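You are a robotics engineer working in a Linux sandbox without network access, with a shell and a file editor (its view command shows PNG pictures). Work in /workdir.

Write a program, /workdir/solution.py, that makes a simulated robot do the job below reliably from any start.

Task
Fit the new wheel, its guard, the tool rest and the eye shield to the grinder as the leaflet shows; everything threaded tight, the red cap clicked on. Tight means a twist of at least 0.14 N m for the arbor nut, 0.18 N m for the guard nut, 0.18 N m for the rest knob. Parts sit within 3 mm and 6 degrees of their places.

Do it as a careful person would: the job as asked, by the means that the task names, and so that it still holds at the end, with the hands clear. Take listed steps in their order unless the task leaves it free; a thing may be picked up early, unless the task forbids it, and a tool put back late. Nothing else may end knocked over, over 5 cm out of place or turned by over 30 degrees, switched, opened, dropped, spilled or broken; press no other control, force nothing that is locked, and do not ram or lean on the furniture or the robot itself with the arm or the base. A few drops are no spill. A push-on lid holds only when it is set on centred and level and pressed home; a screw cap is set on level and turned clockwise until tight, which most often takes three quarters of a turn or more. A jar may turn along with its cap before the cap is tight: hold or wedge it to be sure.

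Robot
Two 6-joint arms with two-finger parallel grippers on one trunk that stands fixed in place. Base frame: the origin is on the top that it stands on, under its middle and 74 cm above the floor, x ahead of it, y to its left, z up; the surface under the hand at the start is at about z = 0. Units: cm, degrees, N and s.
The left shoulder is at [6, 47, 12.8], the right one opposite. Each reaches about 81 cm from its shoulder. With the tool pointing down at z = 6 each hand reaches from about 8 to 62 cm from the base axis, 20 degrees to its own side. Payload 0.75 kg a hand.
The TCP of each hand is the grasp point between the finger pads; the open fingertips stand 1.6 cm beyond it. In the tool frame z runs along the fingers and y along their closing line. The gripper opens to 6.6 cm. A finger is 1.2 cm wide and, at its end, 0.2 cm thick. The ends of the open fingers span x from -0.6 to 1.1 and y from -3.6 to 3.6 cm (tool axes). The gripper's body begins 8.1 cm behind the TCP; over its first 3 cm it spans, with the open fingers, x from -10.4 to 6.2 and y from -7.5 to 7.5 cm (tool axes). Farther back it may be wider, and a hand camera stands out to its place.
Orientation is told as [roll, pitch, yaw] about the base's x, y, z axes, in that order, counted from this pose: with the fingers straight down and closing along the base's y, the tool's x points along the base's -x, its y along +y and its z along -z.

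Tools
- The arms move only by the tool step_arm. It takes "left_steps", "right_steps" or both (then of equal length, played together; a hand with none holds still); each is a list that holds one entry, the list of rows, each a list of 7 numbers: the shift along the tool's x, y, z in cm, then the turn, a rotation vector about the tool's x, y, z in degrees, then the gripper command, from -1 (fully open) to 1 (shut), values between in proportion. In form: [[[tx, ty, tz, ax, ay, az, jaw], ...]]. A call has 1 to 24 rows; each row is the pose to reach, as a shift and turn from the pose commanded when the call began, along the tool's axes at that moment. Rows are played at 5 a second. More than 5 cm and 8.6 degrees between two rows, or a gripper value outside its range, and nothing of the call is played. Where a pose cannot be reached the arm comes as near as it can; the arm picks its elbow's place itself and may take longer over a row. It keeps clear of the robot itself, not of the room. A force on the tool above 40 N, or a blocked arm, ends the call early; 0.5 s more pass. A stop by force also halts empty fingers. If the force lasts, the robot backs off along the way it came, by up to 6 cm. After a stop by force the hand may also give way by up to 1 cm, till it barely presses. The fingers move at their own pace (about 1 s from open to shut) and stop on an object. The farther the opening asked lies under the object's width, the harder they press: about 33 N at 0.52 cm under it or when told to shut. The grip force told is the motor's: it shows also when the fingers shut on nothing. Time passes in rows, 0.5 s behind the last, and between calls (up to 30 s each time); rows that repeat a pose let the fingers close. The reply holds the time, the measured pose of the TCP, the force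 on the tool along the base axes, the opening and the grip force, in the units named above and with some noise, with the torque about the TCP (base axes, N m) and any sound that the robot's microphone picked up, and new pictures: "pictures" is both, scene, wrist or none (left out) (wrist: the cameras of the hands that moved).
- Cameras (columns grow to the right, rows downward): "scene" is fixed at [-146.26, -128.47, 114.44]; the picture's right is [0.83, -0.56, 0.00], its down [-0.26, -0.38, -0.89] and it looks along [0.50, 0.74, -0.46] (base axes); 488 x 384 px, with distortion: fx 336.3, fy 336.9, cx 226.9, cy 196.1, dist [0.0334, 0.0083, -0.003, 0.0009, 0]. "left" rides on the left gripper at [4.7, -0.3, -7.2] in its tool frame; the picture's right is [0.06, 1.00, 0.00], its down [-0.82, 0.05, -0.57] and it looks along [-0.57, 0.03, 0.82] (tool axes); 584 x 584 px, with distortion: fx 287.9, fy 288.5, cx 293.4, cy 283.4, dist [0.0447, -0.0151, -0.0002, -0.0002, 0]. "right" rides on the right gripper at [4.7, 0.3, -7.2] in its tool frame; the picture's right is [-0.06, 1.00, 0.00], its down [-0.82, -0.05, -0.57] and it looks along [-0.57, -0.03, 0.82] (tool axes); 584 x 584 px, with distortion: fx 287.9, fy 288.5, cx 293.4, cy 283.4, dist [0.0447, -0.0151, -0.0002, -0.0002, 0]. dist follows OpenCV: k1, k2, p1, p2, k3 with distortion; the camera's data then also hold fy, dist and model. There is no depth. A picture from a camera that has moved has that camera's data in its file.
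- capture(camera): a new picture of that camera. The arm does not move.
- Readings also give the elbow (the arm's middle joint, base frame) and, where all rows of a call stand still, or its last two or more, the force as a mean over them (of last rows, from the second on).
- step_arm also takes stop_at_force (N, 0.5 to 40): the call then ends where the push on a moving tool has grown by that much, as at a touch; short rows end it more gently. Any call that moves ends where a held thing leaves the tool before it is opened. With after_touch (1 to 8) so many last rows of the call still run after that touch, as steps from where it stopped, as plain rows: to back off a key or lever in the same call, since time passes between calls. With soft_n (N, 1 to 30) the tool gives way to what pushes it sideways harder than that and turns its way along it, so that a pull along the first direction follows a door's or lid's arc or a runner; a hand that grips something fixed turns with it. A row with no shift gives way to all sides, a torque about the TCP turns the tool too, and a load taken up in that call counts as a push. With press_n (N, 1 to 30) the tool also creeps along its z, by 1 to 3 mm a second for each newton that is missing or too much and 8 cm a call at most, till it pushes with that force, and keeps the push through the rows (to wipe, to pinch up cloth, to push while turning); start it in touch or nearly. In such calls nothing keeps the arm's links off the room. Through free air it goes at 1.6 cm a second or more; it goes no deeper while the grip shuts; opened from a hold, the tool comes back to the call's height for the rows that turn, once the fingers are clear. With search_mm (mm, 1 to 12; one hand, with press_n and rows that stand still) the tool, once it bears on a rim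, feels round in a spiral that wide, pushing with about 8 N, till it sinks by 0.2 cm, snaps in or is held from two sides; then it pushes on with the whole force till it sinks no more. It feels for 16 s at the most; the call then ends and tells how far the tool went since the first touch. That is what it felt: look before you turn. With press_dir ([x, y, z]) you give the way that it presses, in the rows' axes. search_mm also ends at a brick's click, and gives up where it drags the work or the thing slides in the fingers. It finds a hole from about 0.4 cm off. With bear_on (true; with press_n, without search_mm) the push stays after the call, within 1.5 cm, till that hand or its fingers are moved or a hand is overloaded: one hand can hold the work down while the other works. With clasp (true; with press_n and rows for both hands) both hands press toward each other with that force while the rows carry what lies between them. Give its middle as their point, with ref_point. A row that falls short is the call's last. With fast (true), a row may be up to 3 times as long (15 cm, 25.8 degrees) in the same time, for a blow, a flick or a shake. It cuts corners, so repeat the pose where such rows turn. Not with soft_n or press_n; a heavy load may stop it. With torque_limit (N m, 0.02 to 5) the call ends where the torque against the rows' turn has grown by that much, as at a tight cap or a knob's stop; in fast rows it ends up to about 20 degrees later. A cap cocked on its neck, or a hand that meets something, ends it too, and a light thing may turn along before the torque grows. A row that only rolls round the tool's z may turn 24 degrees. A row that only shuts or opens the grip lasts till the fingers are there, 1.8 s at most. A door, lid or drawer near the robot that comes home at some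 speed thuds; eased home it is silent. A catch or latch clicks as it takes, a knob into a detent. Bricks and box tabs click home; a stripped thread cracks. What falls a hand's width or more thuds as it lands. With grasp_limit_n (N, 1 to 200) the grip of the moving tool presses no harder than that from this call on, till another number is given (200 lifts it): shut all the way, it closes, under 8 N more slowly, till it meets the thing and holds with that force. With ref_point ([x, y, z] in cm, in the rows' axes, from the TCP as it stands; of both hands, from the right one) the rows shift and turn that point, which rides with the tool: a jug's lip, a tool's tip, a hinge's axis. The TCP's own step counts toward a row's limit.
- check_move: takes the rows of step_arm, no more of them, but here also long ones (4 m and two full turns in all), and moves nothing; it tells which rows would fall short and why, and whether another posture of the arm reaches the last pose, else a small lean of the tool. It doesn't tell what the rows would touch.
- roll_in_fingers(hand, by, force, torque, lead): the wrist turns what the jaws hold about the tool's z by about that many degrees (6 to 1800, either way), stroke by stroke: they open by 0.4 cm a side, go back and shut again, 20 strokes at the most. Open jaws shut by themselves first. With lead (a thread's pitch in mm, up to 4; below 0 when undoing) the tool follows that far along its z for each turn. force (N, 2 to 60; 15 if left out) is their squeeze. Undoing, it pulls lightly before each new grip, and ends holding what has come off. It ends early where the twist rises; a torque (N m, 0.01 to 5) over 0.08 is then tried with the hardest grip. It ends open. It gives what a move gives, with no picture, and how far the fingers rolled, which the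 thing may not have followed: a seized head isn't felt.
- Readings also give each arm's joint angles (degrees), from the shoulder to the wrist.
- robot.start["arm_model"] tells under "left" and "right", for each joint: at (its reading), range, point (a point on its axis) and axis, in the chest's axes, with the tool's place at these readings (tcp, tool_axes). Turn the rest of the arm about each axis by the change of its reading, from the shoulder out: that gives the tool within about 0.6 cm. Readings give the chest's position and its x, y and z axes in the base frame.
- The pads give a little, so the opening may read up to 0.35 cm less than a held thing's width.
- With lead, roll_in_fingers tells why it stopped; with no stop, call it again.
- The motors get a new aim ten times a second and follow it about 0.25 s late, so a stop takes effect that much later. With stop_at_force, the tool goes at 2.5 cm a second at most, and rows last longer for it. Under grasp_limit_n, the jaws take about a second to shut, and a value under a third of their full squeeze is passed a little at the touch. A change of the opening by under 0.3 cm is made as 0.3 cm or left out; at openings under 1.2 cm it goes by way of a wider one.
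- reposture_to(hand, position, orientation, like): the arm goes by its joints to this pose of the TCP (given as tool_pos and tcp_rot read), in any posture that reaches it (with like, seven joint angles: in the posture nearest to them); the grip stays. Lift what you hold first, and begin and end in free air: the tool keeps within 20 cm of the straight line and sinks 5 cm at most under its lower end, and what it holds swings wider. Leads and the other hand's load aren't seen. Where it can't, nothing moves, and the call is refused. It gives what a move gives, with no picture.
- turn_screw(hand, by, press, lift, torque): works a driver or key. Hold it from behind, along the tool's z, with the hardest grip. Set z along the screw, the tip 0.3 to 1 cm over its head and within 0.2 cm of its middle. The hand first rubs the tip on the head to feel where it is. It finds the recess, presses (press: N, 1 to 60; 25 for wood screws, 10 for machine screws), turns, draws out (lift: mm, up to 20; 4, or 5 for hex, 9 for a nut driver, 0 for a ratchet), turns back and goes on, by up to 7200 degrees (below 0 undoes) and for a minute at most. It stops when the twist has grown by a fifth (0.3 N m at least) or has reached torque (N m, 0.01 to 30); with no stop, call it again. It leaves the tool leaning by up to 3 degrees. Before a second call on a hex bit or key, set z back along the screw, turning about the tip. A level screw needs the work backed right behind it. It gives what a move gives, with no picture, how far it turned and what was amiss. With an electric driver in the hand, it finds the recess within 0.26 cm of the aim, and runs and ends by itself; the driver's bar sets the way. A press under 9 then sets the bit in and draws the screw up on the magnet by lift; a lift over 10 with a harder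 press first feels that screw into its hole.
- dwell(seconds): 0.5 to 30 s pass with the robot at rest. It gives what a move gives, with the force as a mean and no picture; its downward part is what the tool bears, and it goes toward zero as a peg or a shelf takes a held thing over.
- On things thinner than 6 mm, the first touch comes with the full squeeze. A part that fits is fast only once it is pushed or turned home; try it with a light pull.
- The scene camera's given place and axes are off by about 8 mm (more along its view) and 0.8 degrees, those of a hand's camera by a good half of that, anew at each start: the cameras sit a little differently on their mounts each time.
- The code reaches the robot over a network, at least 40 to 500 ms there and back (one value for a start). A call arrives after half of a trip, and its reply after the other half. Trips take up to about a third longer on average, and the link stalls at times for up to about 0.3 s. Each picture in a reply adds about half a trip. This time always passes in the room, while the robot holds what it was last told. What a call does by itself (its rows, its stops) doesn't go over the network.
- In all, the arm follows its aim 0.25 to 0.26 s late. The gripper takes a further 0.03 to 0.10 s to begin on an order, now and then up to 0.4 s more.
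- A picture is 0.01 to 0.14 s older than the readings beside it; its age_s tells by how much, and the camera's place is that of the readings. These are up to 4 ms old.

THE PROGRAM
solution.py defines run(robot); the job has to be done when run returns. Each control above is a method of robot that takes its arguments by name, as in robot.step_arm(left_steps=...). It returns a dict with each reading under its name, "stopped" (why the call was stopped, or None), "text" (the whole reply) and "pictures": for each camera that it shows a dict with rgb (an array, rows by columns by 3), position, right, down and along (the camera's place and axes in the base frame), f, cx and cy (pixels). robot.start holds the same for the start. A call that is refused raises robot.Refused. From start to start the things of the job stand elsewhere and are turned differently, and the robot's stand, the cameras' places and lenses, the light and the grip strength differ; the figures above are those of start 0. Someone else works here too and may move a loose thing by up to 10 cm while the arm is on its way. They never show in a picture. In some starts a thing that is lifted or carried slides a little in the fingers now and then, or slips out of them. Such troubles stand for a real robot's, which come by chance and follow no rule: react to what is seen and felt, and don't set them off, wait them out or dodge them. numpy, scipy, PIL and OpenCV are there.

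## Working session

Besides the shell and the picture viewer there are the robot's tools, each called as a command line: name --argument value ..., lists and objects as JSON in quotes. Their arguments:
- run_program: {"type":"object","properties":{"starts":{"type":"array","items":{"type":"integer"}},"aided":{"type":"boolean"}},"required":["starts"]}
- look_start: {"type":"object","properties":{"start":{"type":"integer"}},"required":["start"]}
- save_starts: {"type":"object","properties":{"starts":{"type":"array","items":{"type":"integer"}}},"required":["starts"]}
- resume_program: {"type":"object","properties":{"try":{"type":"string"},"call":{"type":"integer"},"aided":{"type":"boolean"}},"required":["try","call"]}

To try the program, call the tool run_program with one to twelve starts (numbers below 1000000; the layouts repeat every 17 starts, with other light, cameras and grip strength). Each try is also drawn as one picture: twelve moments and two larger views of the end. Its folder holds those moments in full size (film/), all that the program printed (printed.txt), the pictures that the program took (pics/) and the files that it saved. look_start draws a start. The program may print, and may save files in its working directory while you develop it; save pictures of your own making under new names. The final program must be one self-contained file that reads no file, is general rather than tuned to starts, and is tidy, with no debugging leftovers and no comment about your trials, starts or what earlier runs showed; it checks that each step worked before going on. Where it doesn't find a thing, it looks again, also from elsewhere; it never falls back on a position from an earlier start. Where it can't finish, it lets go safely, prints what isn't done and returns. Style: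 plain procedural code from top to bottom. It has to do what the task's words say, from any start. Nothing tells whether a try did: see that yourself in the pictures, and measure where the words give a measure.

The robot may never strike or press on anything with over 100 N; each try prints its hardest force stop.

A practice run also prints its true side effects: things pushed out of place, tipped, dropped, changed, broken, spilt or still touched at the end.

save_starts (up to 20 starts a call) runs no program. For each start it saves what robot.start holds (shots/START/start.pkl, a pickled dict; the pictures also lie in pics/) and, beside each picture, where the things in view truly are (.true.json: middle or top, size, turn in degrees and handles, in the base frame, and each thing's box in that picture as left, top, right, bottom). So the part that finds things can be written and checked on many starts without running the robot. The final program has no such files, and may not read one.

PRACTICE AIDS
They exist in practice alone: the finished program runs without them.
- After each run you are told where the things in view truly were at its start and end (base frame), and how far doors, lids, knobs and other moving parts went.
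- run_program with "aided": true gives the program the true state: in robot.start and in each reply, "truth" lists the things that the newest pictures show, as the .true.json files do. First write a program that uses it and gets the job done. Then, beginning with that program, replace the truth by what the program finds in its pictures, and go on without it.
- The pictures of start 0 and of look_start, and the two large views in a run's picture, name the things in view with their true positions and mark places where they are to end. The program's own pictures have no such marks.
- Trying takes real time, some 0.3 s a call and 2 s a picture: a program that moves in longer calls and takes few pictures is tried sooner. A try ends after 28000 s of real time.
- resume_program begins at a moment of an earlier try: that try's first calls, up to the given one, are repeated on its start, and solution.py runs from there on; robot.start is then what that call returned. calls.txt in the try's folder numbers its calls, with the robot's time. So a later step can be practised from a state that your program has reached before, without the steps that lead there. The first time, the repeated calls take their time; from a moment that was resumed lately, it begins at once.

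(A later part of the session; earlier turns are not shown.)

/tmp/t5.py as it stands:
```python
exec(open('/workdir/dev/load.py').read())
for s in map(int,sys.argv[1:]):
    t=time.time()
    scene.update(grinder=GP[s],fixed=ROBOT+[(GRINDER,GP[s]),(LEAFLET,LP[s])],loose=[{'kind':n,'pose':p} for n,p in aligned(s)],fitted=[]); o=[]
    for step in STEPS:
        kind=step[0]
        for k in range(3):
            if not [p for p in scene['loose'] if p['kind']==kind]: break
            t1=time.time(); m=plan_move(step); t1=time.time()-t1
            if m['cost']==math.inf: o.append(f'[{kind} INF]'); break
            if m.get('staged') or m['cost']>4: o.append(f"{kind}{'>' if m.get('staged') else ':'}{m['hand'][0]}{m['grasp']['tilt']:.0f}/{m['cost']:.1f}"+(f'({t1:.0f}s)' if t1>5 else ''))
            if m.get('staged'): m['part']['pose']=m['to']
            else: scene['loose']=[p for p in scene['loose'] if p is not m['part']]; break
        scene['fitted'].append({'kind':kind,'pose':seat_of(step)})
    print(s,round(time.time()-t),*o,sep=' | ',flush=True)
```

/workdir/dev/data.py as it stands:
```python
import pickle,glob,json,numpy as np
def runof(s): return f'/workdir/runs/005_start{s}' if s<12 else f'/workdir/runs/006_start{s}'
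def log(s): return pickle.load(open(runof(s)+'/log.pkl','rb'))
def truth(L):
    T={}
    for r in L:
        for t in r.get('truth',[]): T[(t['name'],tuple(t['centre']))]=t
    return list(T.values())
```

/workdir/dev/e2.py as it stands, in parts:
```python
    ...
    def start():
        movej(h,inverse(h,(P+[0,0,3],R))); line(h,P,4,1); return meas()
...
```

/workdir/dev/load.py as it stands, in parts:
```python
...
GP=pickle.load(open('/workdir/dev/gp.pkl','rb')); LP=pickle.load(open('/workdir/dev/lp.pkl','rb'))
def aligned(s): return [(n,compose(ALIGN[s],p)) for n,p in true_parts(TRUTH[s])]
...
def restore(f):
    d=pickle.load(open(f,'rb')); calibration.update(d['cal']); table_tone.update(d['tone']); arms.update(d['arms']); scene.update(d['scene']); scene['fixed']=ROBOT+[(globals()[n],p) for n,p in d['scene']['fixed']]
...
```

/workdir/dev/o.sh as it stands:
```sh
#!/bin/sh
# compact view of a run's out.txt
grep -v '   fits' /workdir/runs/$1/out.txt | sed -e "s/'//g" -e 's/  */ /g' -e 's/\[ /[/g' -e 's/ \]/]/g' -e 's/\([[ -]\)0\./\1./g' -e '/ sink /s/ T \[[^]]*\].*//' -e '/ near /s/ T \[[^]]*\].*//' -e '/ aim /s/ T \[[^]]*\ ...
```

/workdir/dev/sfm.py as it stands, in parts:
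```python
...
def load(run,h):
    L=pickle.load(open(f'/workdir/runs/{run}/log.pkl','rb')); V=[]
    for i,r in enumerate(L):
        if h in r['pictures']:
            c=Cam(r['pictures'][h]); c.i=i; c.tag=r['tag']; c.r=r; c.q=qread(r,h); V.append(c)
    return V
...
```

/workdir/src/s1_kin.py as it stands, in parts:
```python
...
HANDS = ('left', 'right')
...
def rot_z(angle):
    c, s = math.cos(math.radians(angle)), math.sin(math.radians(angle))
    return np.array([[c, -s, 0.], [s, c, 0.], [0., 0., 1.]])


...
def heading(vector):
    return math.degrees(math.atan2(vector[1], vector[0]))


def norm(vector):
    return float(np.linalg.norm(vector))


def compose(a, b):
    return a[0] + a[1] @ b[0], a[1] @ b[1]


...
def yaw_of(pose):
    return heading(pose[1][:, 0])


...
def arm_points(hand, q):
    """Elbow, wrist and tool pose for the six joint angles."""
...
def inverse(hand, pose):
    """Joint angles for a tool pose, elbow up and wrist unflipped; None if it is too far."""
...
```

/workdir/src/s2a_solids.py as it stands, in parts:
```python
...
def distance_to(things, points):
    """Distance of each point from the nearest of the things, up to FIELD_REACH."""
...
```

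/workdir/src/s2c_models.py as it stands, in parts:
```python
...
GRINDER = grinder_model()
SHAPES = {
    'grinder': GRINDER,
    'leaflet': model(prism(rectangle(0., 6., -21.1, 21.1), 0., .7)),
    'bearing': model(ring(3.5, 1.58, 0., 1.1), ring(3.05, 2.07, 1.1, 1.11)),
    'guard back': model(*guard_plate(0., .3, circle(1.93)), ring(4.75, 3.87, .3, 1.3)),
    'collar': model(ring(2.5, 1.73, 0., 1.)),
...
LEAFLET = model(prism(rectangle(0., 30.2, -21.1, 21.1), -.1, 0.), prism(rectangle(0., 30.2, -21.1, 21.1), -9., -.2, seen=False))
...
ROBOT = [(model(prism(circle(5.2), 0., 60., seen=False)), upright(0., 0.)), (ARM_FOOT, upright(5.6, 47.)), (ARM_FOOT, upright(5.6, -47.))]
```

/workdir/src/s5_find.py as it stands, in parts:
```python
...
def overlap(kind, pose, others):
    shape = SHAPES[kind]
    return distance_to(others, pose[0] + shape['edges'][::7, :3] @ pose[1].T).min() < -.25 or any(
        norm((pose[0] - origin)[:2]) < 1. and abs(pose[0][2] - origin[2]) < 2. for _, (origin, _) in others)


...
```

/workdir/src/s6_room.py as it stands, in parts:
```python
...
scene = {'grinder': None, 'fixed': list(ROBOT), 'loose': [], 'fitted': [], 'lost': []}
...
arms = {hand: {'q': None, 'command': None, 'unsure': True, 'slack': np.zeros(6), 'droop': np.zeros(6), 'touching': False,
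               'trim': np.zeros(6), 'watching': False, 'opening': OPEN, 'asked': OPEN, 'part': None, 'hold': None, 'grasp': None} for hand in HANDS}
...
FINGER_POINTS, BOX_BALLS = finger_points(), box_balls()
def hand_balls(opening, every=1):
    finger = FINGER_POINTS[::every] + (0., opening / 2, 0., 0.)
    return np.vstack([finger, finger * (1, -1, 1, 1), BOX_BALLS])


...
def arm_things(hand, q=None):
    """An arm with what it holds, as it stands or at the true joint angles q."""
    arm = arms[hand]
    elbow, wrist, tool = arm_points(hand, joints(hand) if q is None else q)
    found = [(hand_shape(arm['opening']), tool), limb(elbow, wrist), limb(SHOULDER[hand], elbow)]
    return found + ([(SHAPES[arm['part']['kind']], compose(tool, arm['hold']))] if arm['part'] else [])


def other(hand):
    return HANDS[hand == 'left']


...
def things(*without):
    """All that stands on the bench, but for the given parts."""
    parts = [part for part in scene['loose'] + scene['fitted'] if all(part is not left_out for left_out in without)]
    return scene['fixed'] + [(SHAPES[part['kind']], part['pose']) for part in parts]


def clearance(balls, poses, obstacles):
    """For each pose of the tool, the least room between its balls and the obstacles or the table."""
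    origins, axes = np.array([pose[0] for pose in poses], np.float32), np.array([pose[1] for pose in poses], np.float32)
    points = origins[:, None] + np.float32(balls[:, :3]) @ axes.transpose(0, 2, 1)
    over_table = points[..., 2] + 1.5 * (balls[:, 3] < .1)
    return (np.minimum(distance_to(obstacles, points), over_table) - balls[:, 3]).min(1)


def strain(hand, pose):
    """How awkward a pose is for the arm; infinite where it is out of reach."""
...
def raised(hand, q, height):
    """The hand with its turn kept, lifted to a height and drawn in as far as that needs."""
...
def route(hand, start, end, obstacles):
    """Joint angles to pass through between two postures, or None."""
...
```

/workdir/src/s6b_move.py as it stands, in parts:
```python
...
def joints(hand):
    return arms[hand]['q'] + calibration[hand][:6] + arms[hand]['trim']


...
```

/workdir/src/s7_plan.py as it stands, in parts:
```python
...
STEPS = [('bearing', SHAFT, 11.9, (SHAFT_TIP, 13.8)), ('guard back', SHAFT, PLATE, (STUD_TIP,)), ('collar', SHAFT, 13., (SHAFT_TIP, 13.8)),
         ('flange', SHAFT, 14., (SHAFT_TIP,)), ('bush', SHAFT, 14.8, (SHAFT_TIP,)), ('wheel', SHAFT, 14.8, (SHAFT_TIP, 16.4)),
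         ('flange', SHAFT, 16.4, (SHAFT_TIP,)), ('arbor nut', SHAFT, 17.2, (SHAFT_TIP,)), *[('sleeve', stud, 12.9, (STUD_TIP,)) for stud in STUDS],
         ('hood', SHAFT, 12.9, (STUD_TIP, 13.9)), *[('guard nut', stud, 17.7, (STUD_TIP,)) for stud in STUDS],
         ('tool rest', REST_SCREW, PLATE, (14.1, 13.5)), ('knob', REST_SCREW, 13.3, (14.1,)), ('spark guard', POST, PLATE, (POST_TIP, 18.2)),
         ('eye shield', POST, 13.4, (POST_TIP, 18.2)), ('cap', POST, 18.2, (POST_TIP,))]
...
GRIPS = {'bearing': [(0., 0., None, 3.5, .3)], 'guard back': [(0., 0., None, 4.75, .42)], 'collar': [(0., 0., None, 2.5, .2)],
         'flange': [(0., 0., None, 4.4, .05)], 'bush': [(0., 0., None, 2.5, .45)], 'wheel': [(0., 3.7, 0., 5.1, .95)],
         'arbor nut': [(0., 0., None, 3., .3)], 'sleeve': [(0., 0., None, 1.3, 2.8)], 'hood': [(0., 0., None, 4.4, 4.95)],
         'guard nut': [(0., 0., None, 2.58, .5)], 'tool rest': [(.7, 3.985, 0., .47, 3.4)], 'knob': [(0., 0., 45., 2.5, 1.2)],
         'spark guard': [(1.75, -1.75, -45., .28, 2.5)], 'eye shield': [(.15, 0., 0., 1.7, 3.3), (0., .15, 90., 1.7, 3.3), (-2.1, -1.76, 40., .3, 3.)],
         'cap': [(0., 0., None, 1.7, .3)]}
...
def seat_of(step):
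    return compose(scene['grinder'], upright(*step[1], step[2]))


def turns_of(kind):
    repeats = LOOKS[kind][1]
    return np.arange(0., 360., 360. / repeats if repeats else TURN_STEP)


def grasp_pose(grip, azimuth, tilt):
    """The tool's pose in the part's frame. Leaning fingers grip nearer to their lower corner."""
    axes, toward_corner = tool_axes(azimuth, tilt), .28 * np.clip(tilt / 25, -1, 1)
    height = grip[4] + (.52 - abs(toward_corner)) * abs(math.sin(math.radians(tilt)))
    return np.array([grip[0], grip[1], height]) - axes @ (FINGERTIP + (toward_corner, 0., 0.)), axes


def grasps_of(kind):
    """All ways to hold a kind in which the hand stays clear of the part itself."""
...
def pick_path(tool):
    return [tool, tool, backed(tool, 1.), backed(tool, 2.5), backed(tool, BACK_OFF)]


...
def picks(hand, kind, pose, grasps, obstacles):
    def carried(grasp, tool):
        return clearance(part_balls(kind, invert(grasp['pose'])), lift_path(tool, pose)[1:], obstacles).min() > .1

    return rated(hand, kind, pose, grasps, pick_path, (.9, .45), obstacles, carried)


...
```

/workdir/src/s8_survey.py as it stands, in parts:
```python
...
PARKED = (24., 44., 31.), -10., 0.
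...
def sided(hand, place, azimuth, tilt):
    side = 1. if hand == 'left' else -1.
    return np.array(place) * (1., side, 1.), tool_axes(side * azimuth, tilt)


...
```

View /tmp/m.png

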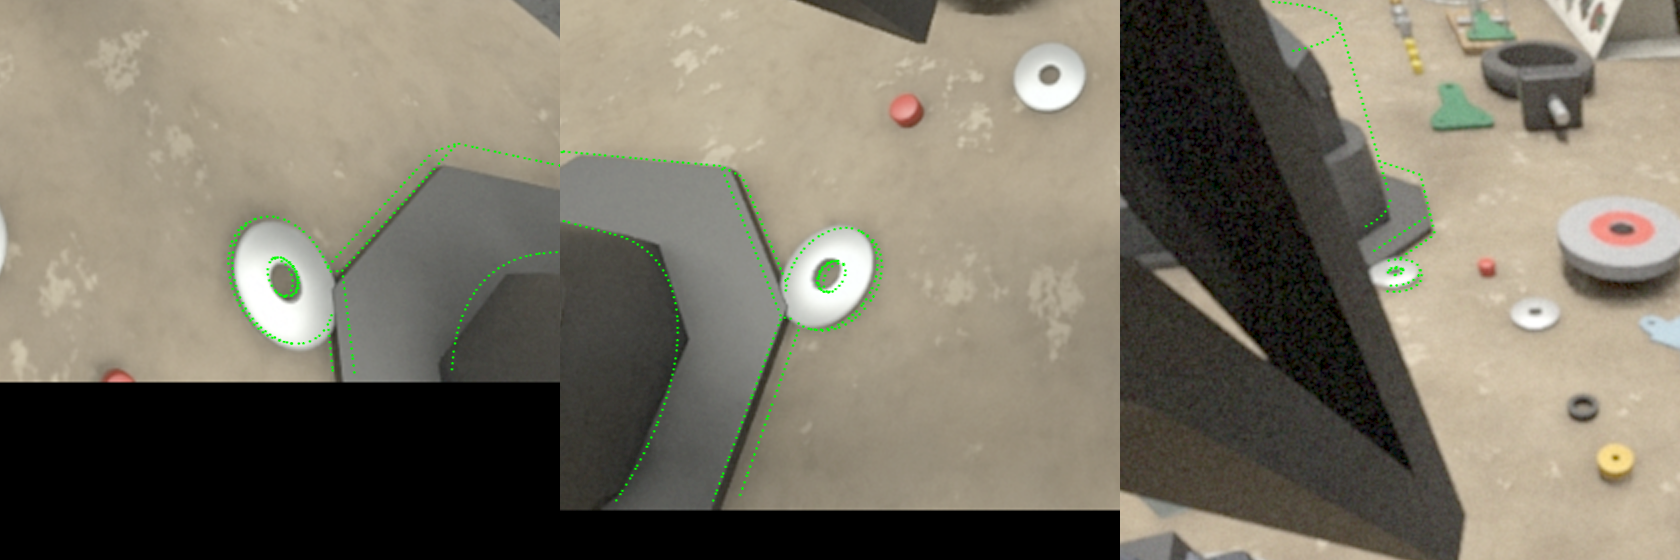

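```bash
cd /workdir; sed -i 's/ @ pose\[1\].T).min() < -.25 or any(/ @ pose[1].T).min() < -.5 or any(/' src/s5_find.py; sh dev/o.sh 016_start6 150 | grep -E '=====|no route|STEP|!|search' | head -30; grep -n 'joint 6' runs/016_start*/out.txt | cut -c1-330 | head -5; export OMP_NUM_THREADS=1 OPENBLAS_NUM_THREADS=1; (python /tmp/t5.py 0 1 2 3 4 5 6 7 8 > /tmp/da.txt 2>&1 &) ; python /tmp/t5.py 9 10 11 12 13 14 15 16 > /tmp/db.txt 2>&1; sleep 20; cat /tmp/da.txt /tmp/db.txt
```

```text
16 ===== spark guard 4.38 right 20.0 [29.93 -46.92 -.] l0.0 y-157 True 172 49
21 search spark guard [28.98 -48.17 -.] 3 [([22.1 -40.85 -.] l0.0 y-169 .73)]
21 ===== spark guard 4.36 right 30.0 [22.1 -40.85 -.] l0.0 y-169 True 188 50
35 ===== spark guard .16 left .0 [13.99 16.16 .] l0.0 y120 223 51
35 no route right [14.09 15.93 9.97] l149.1 y-105 [24. -44. 31.] l180.0 y-170
35 no route left [23.6 44.13 31.06] l179.9 y170 [14.73 18.91 10.06] l180.0 y-105
35 ===== spark guard .16 left .0 [13.99 16.16 .] l0.0 y120 224 51
35 no route right [14.09 15.93 9.97] l149.1 y-105 [24. -44. 31.] l180.0 y-170
35 no route left [23.6 44.13 31.06] l179.9 y170 [14.73 18.91 10.06] l180.0 y-105
35 ===== spark guard .16 left .0 [13.99 16.16 .] l0.0 y120 224 52
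35 no route right [14.09 15.93 9.97] l149.1 y-105 [24. -44. 31.] l180.0 y-170
35 no route left [23.6 44.13 31.06] l179.9 y170 [14.73 18.91 10.06] l180.0 y-105
35 ===== spark guard .16 left .0 [13.99 16.16 .] l0.0 y120 225 52
35 no route right [14.09 15.93 9.97] l149.1 y-105 [24. -44. 31.] l180.0 y-170
35 no route left [23.6 44.13 31.06] l179.9 y170 [14.73 18.91 10.06] l180.0 y-105
35 ===== spark guard .16 left .0 [13.99 16.16 .] l0.0 y120 225 53
35 no route right [14.09 15.93 9.97] l149.1 y-105 [24. -44. 31.] l180.0 y-170
35 no route left [23.6 44.13 31.06] l179.9 y170 [14.73 18.91 10.06] l180.0 y-105
35 STEP 17 spark guard False
35 ===== eye shield .19 left 10.0 [1.46 22.32 .] l0.0 y35 226 53
35 no route right [14.09 15.93 9.97] l149.1 y-105 [24. -44. 31.] l180.0 y-170
41 no route left [.69 21.99 10.72] l170.6 y-145 [28.03 9.02 26.71] l170.2 y-180
41 no route right [13.95 15.76 10.29] l149.1 y-105 [24. -44. 31.] l180.0 y-170
41 no route left [.69 21.99 10.72] l170.6 y-145 [24.38 24. 7.96] l170.2 y-180
41 no route left [.69 21.99 10.72] l170.6 y-145 [24.33 24.18 7.96] l170.2 y-150
41 no route left [.69 21.99 10.72] l170.6 y-145 [24.19 24.32 7.96] l170.2 y-120
41 no route left [.69 21.99 10.72] l170.6 y-145 [24. 24.38 7.96] l170.2 y-90
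46 ===== eye shield .19 left 10.0 [23.99 23.93 .] l0.0 y150 258 57
46 no route right [13.91 15.72 10.73] l148.8 y-105 [24. -44. 31.] l180.0 y-170
54 no route right [13.89 15.73 11.] l148.6 y-105 [23.08 -2.71 21.67] l138.0 y-105
runs/016_start0/out.txt:30:40   ! step_arm {'right hand out of reach, approached as far as the arm can': 'row 4 (row 4: joint 6 at its end (1 is at the shoulder); short by 0.3 cm and 1.0 degrees)'}
0 | 15 | arbor nut:l40/6.8(5s) | spark guard>r10/4.2
1 | 14 | wheel>l10/5.2
2 | 16 | [spark guard INF]
3 | 8 | spark guard>r20/5.2
4 | 10 | [knob INF] | spark guard>r-20/5.3
5 | 15 | spark guard>r0/3.4
6 | 16 | sleeve:r-30/4.0 | tool rest>r20/3.4 | spark guard>r0/3.4
7 | 14 | spark guard>r40/6.5
9 | 12 | spark guard>r20/3.6
10 | 11 | sleeve:r40/5.5 | spark guard>r0/3.3
11 | 19 | guard nut:l50/5.2(6s) | spark guard>r20/5.5
12 | 13 | knob>l50/7.5 | spark guard>l-30/4.8
13 | 18 | collar:r50/5.2
14 | 12 | guard back>l10/4.2
15 | 7 | spark guard>r0/4.5
16 | 12 | tool rest>r0/5.3 | spark guard>r-30/6.5
```

```bash
cd /workdir; tail -1 /tmp/da.txt; cat > /tmp/d8.py <<'E'
exec(open('/workdir/dev/load.py').read())
C=pickle.load(open('/workdir/runs/016_start0/calls.pkl','rb'))
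for i in (38,39,40): print(C[i][2],C[i][4].get('left_joint angles'),C[i][4].get('right_joint angles'),inverse(C[i][2][0],C[i][3][C[i][2][0]]))
S=pickle.load(open('/workdir/shots/0/start.pkl','rb')); print([ (j['range']) for j in S['arm_model']['right']['joints']] if 'joints' in S['arm_model']['right'] else S['arm_model']['right'])
restore('/workdir/runs/016_start6/after17.pkl')
h='right'; e,w,t=arm_points(h,joints(h)); print(joints(h),e,w)
for name,o in zip(['pole','footL','footR','grinder','leaf','leaffoot']+[p['kind'] for p in scene['loose']],things()):
    d=distance_to([o],np.linspace(e,w,8)).min(); c=clearance(hand_balls(arms[h]['asked'],3),[t],[o])[0]
    if d<4 or c<1.5: print(name,d,c)
print(arms[h]['opening'],arms[h]['asked'])
for s,kind in ((2,'spark guard'),(4,'knob'),(8,'cap')):
    T=aligned(s); p=[q for n,q in T if n==kind][0]; print(s,kind,p[0],round(yaw_of(p)),GP[s][0],[(n,(q[0]-p[0]).round(1)) for n,q in T if 0<norm(q[0]-p[0])<11])
E
python /tmp/d8.py
```

```text
8 | 16 | spark guard>r-30/6.2 | [cap INF]
['right'] [10.1, -31.0, 0.0, 102.9, -0.5, 106.3, 1.9] [80.4, 32.6, 0.0, 80.2, -2.2, 75.1, -175.1] [  80.1    32.42   80.18   -1.99   74.97 -176.55]
['right'] [10.1, -31.0, 0.0, 102.9, -0.5, 106.3, 1.9] [80.4, 32.8, 0.0, 81.0, -2.2, 74.0, -175.2] [  79.67   32.78   81.06   -1.62   73.78 -176.83]
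['right'] [10.1, -31.0, 0.0, 102.9, -0.5, 106.2, 1.9] [80.3, 32.9, 0.0, 81.2, -2.2, 73.8, -175.1] [  79.67   32.78   81.06   -1.62   73.78 -176.83]
{'at': [48.88, -0.58, 0.0, 68.94, 0.03, 112.04, 48.71], 'range': [[-175.0, 175.0], [-104.0, 70.0], [0.0, 0.0], [2.0, 178.0], [-175.0, 175.0], [-105.0, 126.0], [-175.0, 175.0]], 'point': [[6.0, -47.0, -4.8], [6.0, -47.0, 0.0], [6.0, -47.0, 0.0], [9.71, -42.74, 30.06], [21.94, -28.74, 37.44], [28.05, -21.74, 41.13], [28.0, -21.79, 30.65]], 'axis': [[0.0, 0.0, 1.0], [-0.7534, 0.6576, 0.0], [0.0, 0.0, 0.0], [-0.7534, 0.6576, 0.0], [0.6113, 0.7003, 0.3688], [-0.7535, 0.6575, 0.0005], [-0.0049, -0.0049, -1.0]], 'slides': [False, False, False, False, False, False, False], 'tcp': [27.96, -21.84, 21.15], 'tool_axes': [[-1.0, -0.0024, 0.0041], [-0.0024, 1.0, -0.0049], [-0.0041, -0.0049, -1.0]]}
[83.97 39.55 60.11 -5.39 49.82 11.28] [  8.49 -23.44  32.15] [11.6   5.98 27.12]
0.78 6.6
2 spark guard [19.26  0.47  0.  ] 75 [34.8   3.16 -0.  ] [('guard nut', array([ 5.4, -6.4,  0. ])), ('cap', array([ 0.3, -5.5,  0. ]))]
4 knob [54.03 -1.57  0.  ] 101 [40.39 -1.81 -0.  ] []
8 cap [49.52 -6.41  0.  ] -14 [40.81 -2.32 -0.  ] []
```

```bash
cd /workdir; cat > /tmp/d8.py <<'E'
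exec(open('/workdir/dev/load.py').read())
def why(h,path):
    names=['pole','footL','footR','grinder','leaf','leaffoot']+[p['kind'] for p in scene['loose']+scene['fitted']]+['ohand','ofore','oupper','opart']; out=[]
    for k,(a,b) in enumerate(zip(path,path[1:])):
        P=[arm_points(h,q) for q in np.linspace(a,b,30)]
        for name,o in zip(names,things()+arm_things(other(h))):
            d=distance_to([o],np.array([np.linspace(e,w,8) for e,w,t in P])).min(); c=clearance(hand_balls(6.6,3),[t for e,w,t in P],[o])
            if d<3.9 or c.min()<.8: out.append((k,name,round(float(d),1),round(float(c.min()),1),int(c.argmin())))
    return out
orig=path_is_clear
def path_is_clear(h,path,o,room):
    r=orig(h,path,o,room)
    if room<1: print(len(path),r,why(h,path))
    return r
restore('/workdir/runs/016_start6/after17.pkl')
h='right'; route(h,joints(h),inverse(h,sided(h,*PARKED)),things()+arm_things(other(h))); print([raised(h,joints(h),z).round() for z in (14,24,30,36)])
E
python /tmp/d8.py
```

```text
2 False [(0, 'grinder', 4.0, 0.2, 4)]
3 False [(0, 'grinder', 4.0, 0.2, 4)]
3 False [(1, 'grinder', 4.0, 0.4, 4)]
4 False [(1, 'grinder', 4.0, 0.4, 4)]
3 False [(0, 'grinder', 4.0, 0.2, 4)]
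3 False [(0, 'pole', 4.0, 0.5, 28), (1, 'pole', 4.0, 0.5, 0)]
4 False [(0, 'pole', 4.0, 0.5, 28), (1, 'pole', 4.0, 0.5, 0)]
3 False [(0, 'grinder', 4.0, 0.2, 4)]
3 False [(0, 'pole', 4.0, -0.3, 29), (1, 'pole', 4.0, -0.3, 0)]
4 False [(0, 'pole', 4.0, -0.3, 29), (1, 'pole', 4.0, -0.3, 0)]
3 False [(0, 'grinder', 4.0, 0.2, 4)]
3 False [(0, 'pole', 4.0, -2.5, 29), (1, 'pole', 4.0, -2.5, 0)]
4 False [(0, 'pole', 4.0, -2.5, 29), (1, 'pole', 4.0, -2.5, 0)]
6 False [(1, 'pole', 4.0, -2.5, 13)]
6 False [(0, 'pole', 4.0, 0.5, 28), (1, 'pole', 4.0, -2.5, 10)]
6 False [(0, 'pole', 4.0, -0.3, 29), (1, 'pole', 4.0, -2.5, 6)]
[array([84., 38., 54., -5., 57., 11.]), array([84., 29., 51., -4., 69.,  9.]), array([84., 23., 50., -4., 77.,  9.]), array([84., 15., 50., -4., 85.,  9.])]
```

```bash
cd /workdir; cat > /tmp/d9.py <<'E'
exec(open('/workdir/dev/load.py').read())
for s,kind in ((2,'spark guard'),(4,'knob'),(8,'cap')):
    scene.update(grinder=GP[s],fixed=ROBOT+[(GRINDER,GP[s]),(LEAFLET,LP[s])],loose=[{'kind':n,'pose':p} for n,p in aligned(s)],fitted=[])
    part=[p for p in scene['loose'] if p['kind']==kind][0]; G=grasps_of(kind); print(s,kind,len(G))
    for upto in (0,2,8,12,15,17):
        scene['fitted']=[{'kind':st[0],'pose':seat_of(st)} for st in STEPS[:upto]]
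        for h in HANDS:
            t=picks(h,kind,part['pose'],G,things(part)); i=int(np.argmin([x[0] for x in t]))
            if t[i][0]<math.inf: print('  ',upto,h,round(t[i][0],1),G[i]['tilt'],sum(x[0]<math.inf for x in t))
    scene['fitted']=[]
    for h in HANDS:
        R=[]
        for g in G:
            for turn in turns_of(kind):
                T=compose((part['pose'][0],part['pose'][1]@rot_z(turn)),g['pose']); c=max(strain(h,t) for t in pick_path(T))
                if c<math.inf: R.append((round(float(clearance(hand_balls(g['width']+.9),pick_path(T),things(part)).min()),1),round(c,1),g['tilt'],round(heading(T[1][:,1])-90)))
        print(h,sorted(R,reverse=True)[:5])
E
python /tmp/d9.py
```

```text
2 spark guard 18
   0 left 3.4 30.0 1
   0 right 3.4 30.0 1
   2 left 3.4 30.0 1
   2 right 3.4 30.0 1
   8 left 3.4 30.0 1
   8 right 3.4 30.0 1
   12 left 3.4 30.0 1
   12 right 3.4 30.0 1
   15 left 3.4 30.0 1
   15 right 3.4 30.0 1
left [(0.1, 0.0, 30.0, 30), (-0.1, 0.0, 20.0, 30), (-0.1, 0.0, -30.0, -150), (-0.7, 0.0, -20.0, -150), (-0.8, np.float64(0.1), 50.0, 30)]
right [(0.1, 0.0, 30.0, 30), (-0.1, 0.0, 20.0, 30), (-0.1, 0.0, -30.0, -150), (-0.7, 0.0, -20.0, -150), (-0.8, np.float64(0.4), 50.0, 30)]
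4 knob 18
left [(-2.4, np.float64(1.1), 30.0, -34), (-2.4, np.float64(1.1), 30.0, -34), (-2.8, np.float64(0.7), -30.0, -214), (-2.8, np.float64(0.7), -30.0, -214), (-3.1, np.float64(0.0), 40.0, -34)]
right [(-2.3, 0.0, 40.0, 56), (-2.3, 0.0, 40.0, 56), (-2.4, np.float64(0.2), 30.0, 56), (-2.4, np.float64(0.2), 30.0, 56), (-2.5, np.float64(1.7), -20.0, -124)]
8 cap 9
left [(-3.2, np.float64(1.5), 30.0, -62), (-3.2, np.float64(1.3), 30.0, -50), (-3.5, np.float64(0.9), -30.0, -242), (-3.7, np.float64(1.0), 40.0, -86), (-3.7, np.float64(0.2), 50.0, -86)]
right [(-0.0, np.float64(0.8), 40.0, -242), (-0.4, np.float64(0.0), 40.0, -254), (-0.6, np.float64(0.1), 50.0, -254), (-1.0, np.float64(0.1), -30.0, -74), (-1.2, np.float64(1.0), -30.0, -62)]
```

```bash
cd /workdir; cat > /tmp/d9.py <<'E'
exec(open('/workdir/dev/load.py').read())
for s,kind,upto in ((2,'spark guard',17),(4,'knob',16),(8,'cap',19)):
    scene.update(grinder=GP[s],fixed=ROBOT+[(GRINDER,GP[s]),(LEAFLET,LP[s])],loose=[{'kind':n,'pose':p} for n,p in aligned(s)],fitted=[])
    part=[p for p in scene['loose'] if p['kind']==kind][0]; g=GRIPS[kind][0]
    for u in (0,upto):
      scene['fitted']=[{'kind':st[0],'pose':seat_of(st)} for st in STEPS[:u]]
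      O=things(part) if u==0 else scene['fixed']+[(SHAPES[p['kind']],p['pose']) for p in scene['fitted']]
      for h in HANDS:
        R=[]
        for az in ((g[2],g[2]+180) if kind=='spark guard' else np.arange(0,360,4.)):
            for tilt in np.arange(-40,61,5.):
                T=compose(part['pose'],grasp_pose(g,az,tilt)); c=max(strain(h,t) for t in pick_path(T))
                if c<math.inf:
                    B=hand_balls(g[3]+.9); R.append((round(float(clearance(BOX_BALLS,pick_path(T),O).min()),1),round(float(clearance(B[:-len(BOX_BALLS)],pick_path(T),O).min()),1),round(float(c),1),float(tilt),round(heading(T[1][:,1])-90)))
        print(s,kind,u,h,sorted(R,reverse=True)[:4])
E
python /tmp/d9.py
```

```text
2 spark guard 0 left [(0.6, 1.1, 0.0, 25.0, 30), (0.1, 1.7, 0.0, 30.0, 30), (-0.0, 1.8, 0.0, -25.0, -150), (-0.1, 2.5, 0.0, -30.0, -150)]
2 spark guard 0 right [(0.6, 1.1, 0.0, 25.0, 30), (0.1, 1.7, 0.0, 30.0, 30), (-0.0, 1.8, 0.0, -25.0, -150), (-0.1, 2.5, 0.0, -30.0, -150)]
2 spark guard 17 left [(-0.1, 2.5, 0.0, -30.0, -150), (-0.1, 1.8, 0.0, -25.0, -150), (-0.8, 3.6, 0.0, -40.0, -150), (-0.8, 3.4, 0.1, 50.0, 30)]
2 spark guard 17 right [(-0.1, 2.5, 0.0, -30.0, -150), (-0.1, 1.8, 0.0, -25.0, -150), (-0.8, 3.6, 0.0, -40.0, -150), (-0.8, 3.4, 0.4, 50.0, 30)]
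4 knob 0 left [(1.8, 2.3, 0.7, 45.0, -87), (1.8, 2.1, 0.7, 50.0, -91), (1.8, 2.1, 0.4, 50.0, -87), (1.6, 2.2, 0.4, 45.0, -83)]
4 knob 0 right [(-0.6, 0.5, 1.1, 30.0, 81), (-0.7, 0.9, 0.1, -35.0, -107), (-0.7, 0.7, 1.6, 30.0, 85), (-0.7, 0.6, 0.2, 35.0, 73)]
4 knob 16 left [(1.8, 2.1, 0.7, 50.0, -91), (1.7, 2.1, 0.4, 50.0, -87), (1.3, 2.1, 0.2, 50.0, -83), (1.1, 2.3, 0.7, 45.0, -87)]
4 knob 16 right [(-1.3, 1.0, 0.5, 35.0, 81), (-1.3, 0.8, 1.2, -30.0, -95), (-1.4, 0.8, 0.7, 35.0, 85), (-1.4, 0.8, 0.1, 40.0, 77)]
8 cap 0 left [(-1.4, -1.3, 0.5, 60.0, -94), (-1.8, -1.8, 0.4, 60.0, -90), (-2.3, -1.3, 0.5, 55.0, -94), (-2.4, -1.3, 0.7, 50.0, -94)]
8 cap 0 right [(0.6, -0.3, 0.3, 40.0, -246), (0.5, -0.0, 0.8, 40.0, -242), (0.5, -0.4, 0.1, 40.0, -250), (0.3, -0.4, 0.0, -40.0, -78)]
8 cap 19 left [(-1.4, -1.3, 0.5, 60.0, -94), (-1.8, -1.8, 0.4, 60.0, -90), (-2.3, -1.3, 0.5, 55.0, -94), (-2.4, -1.3, 0.7, 50.0, -94)]
8 cap 19 right [(0.4, 0.1, 0.0, 45.0, -258), (0.4, -0.6, 0.1, 50.0, -266), (0.4, -0.9, 0.2, 50.0, -270), (0.3, -0.0, 0.0, -40.0, -78)]
```

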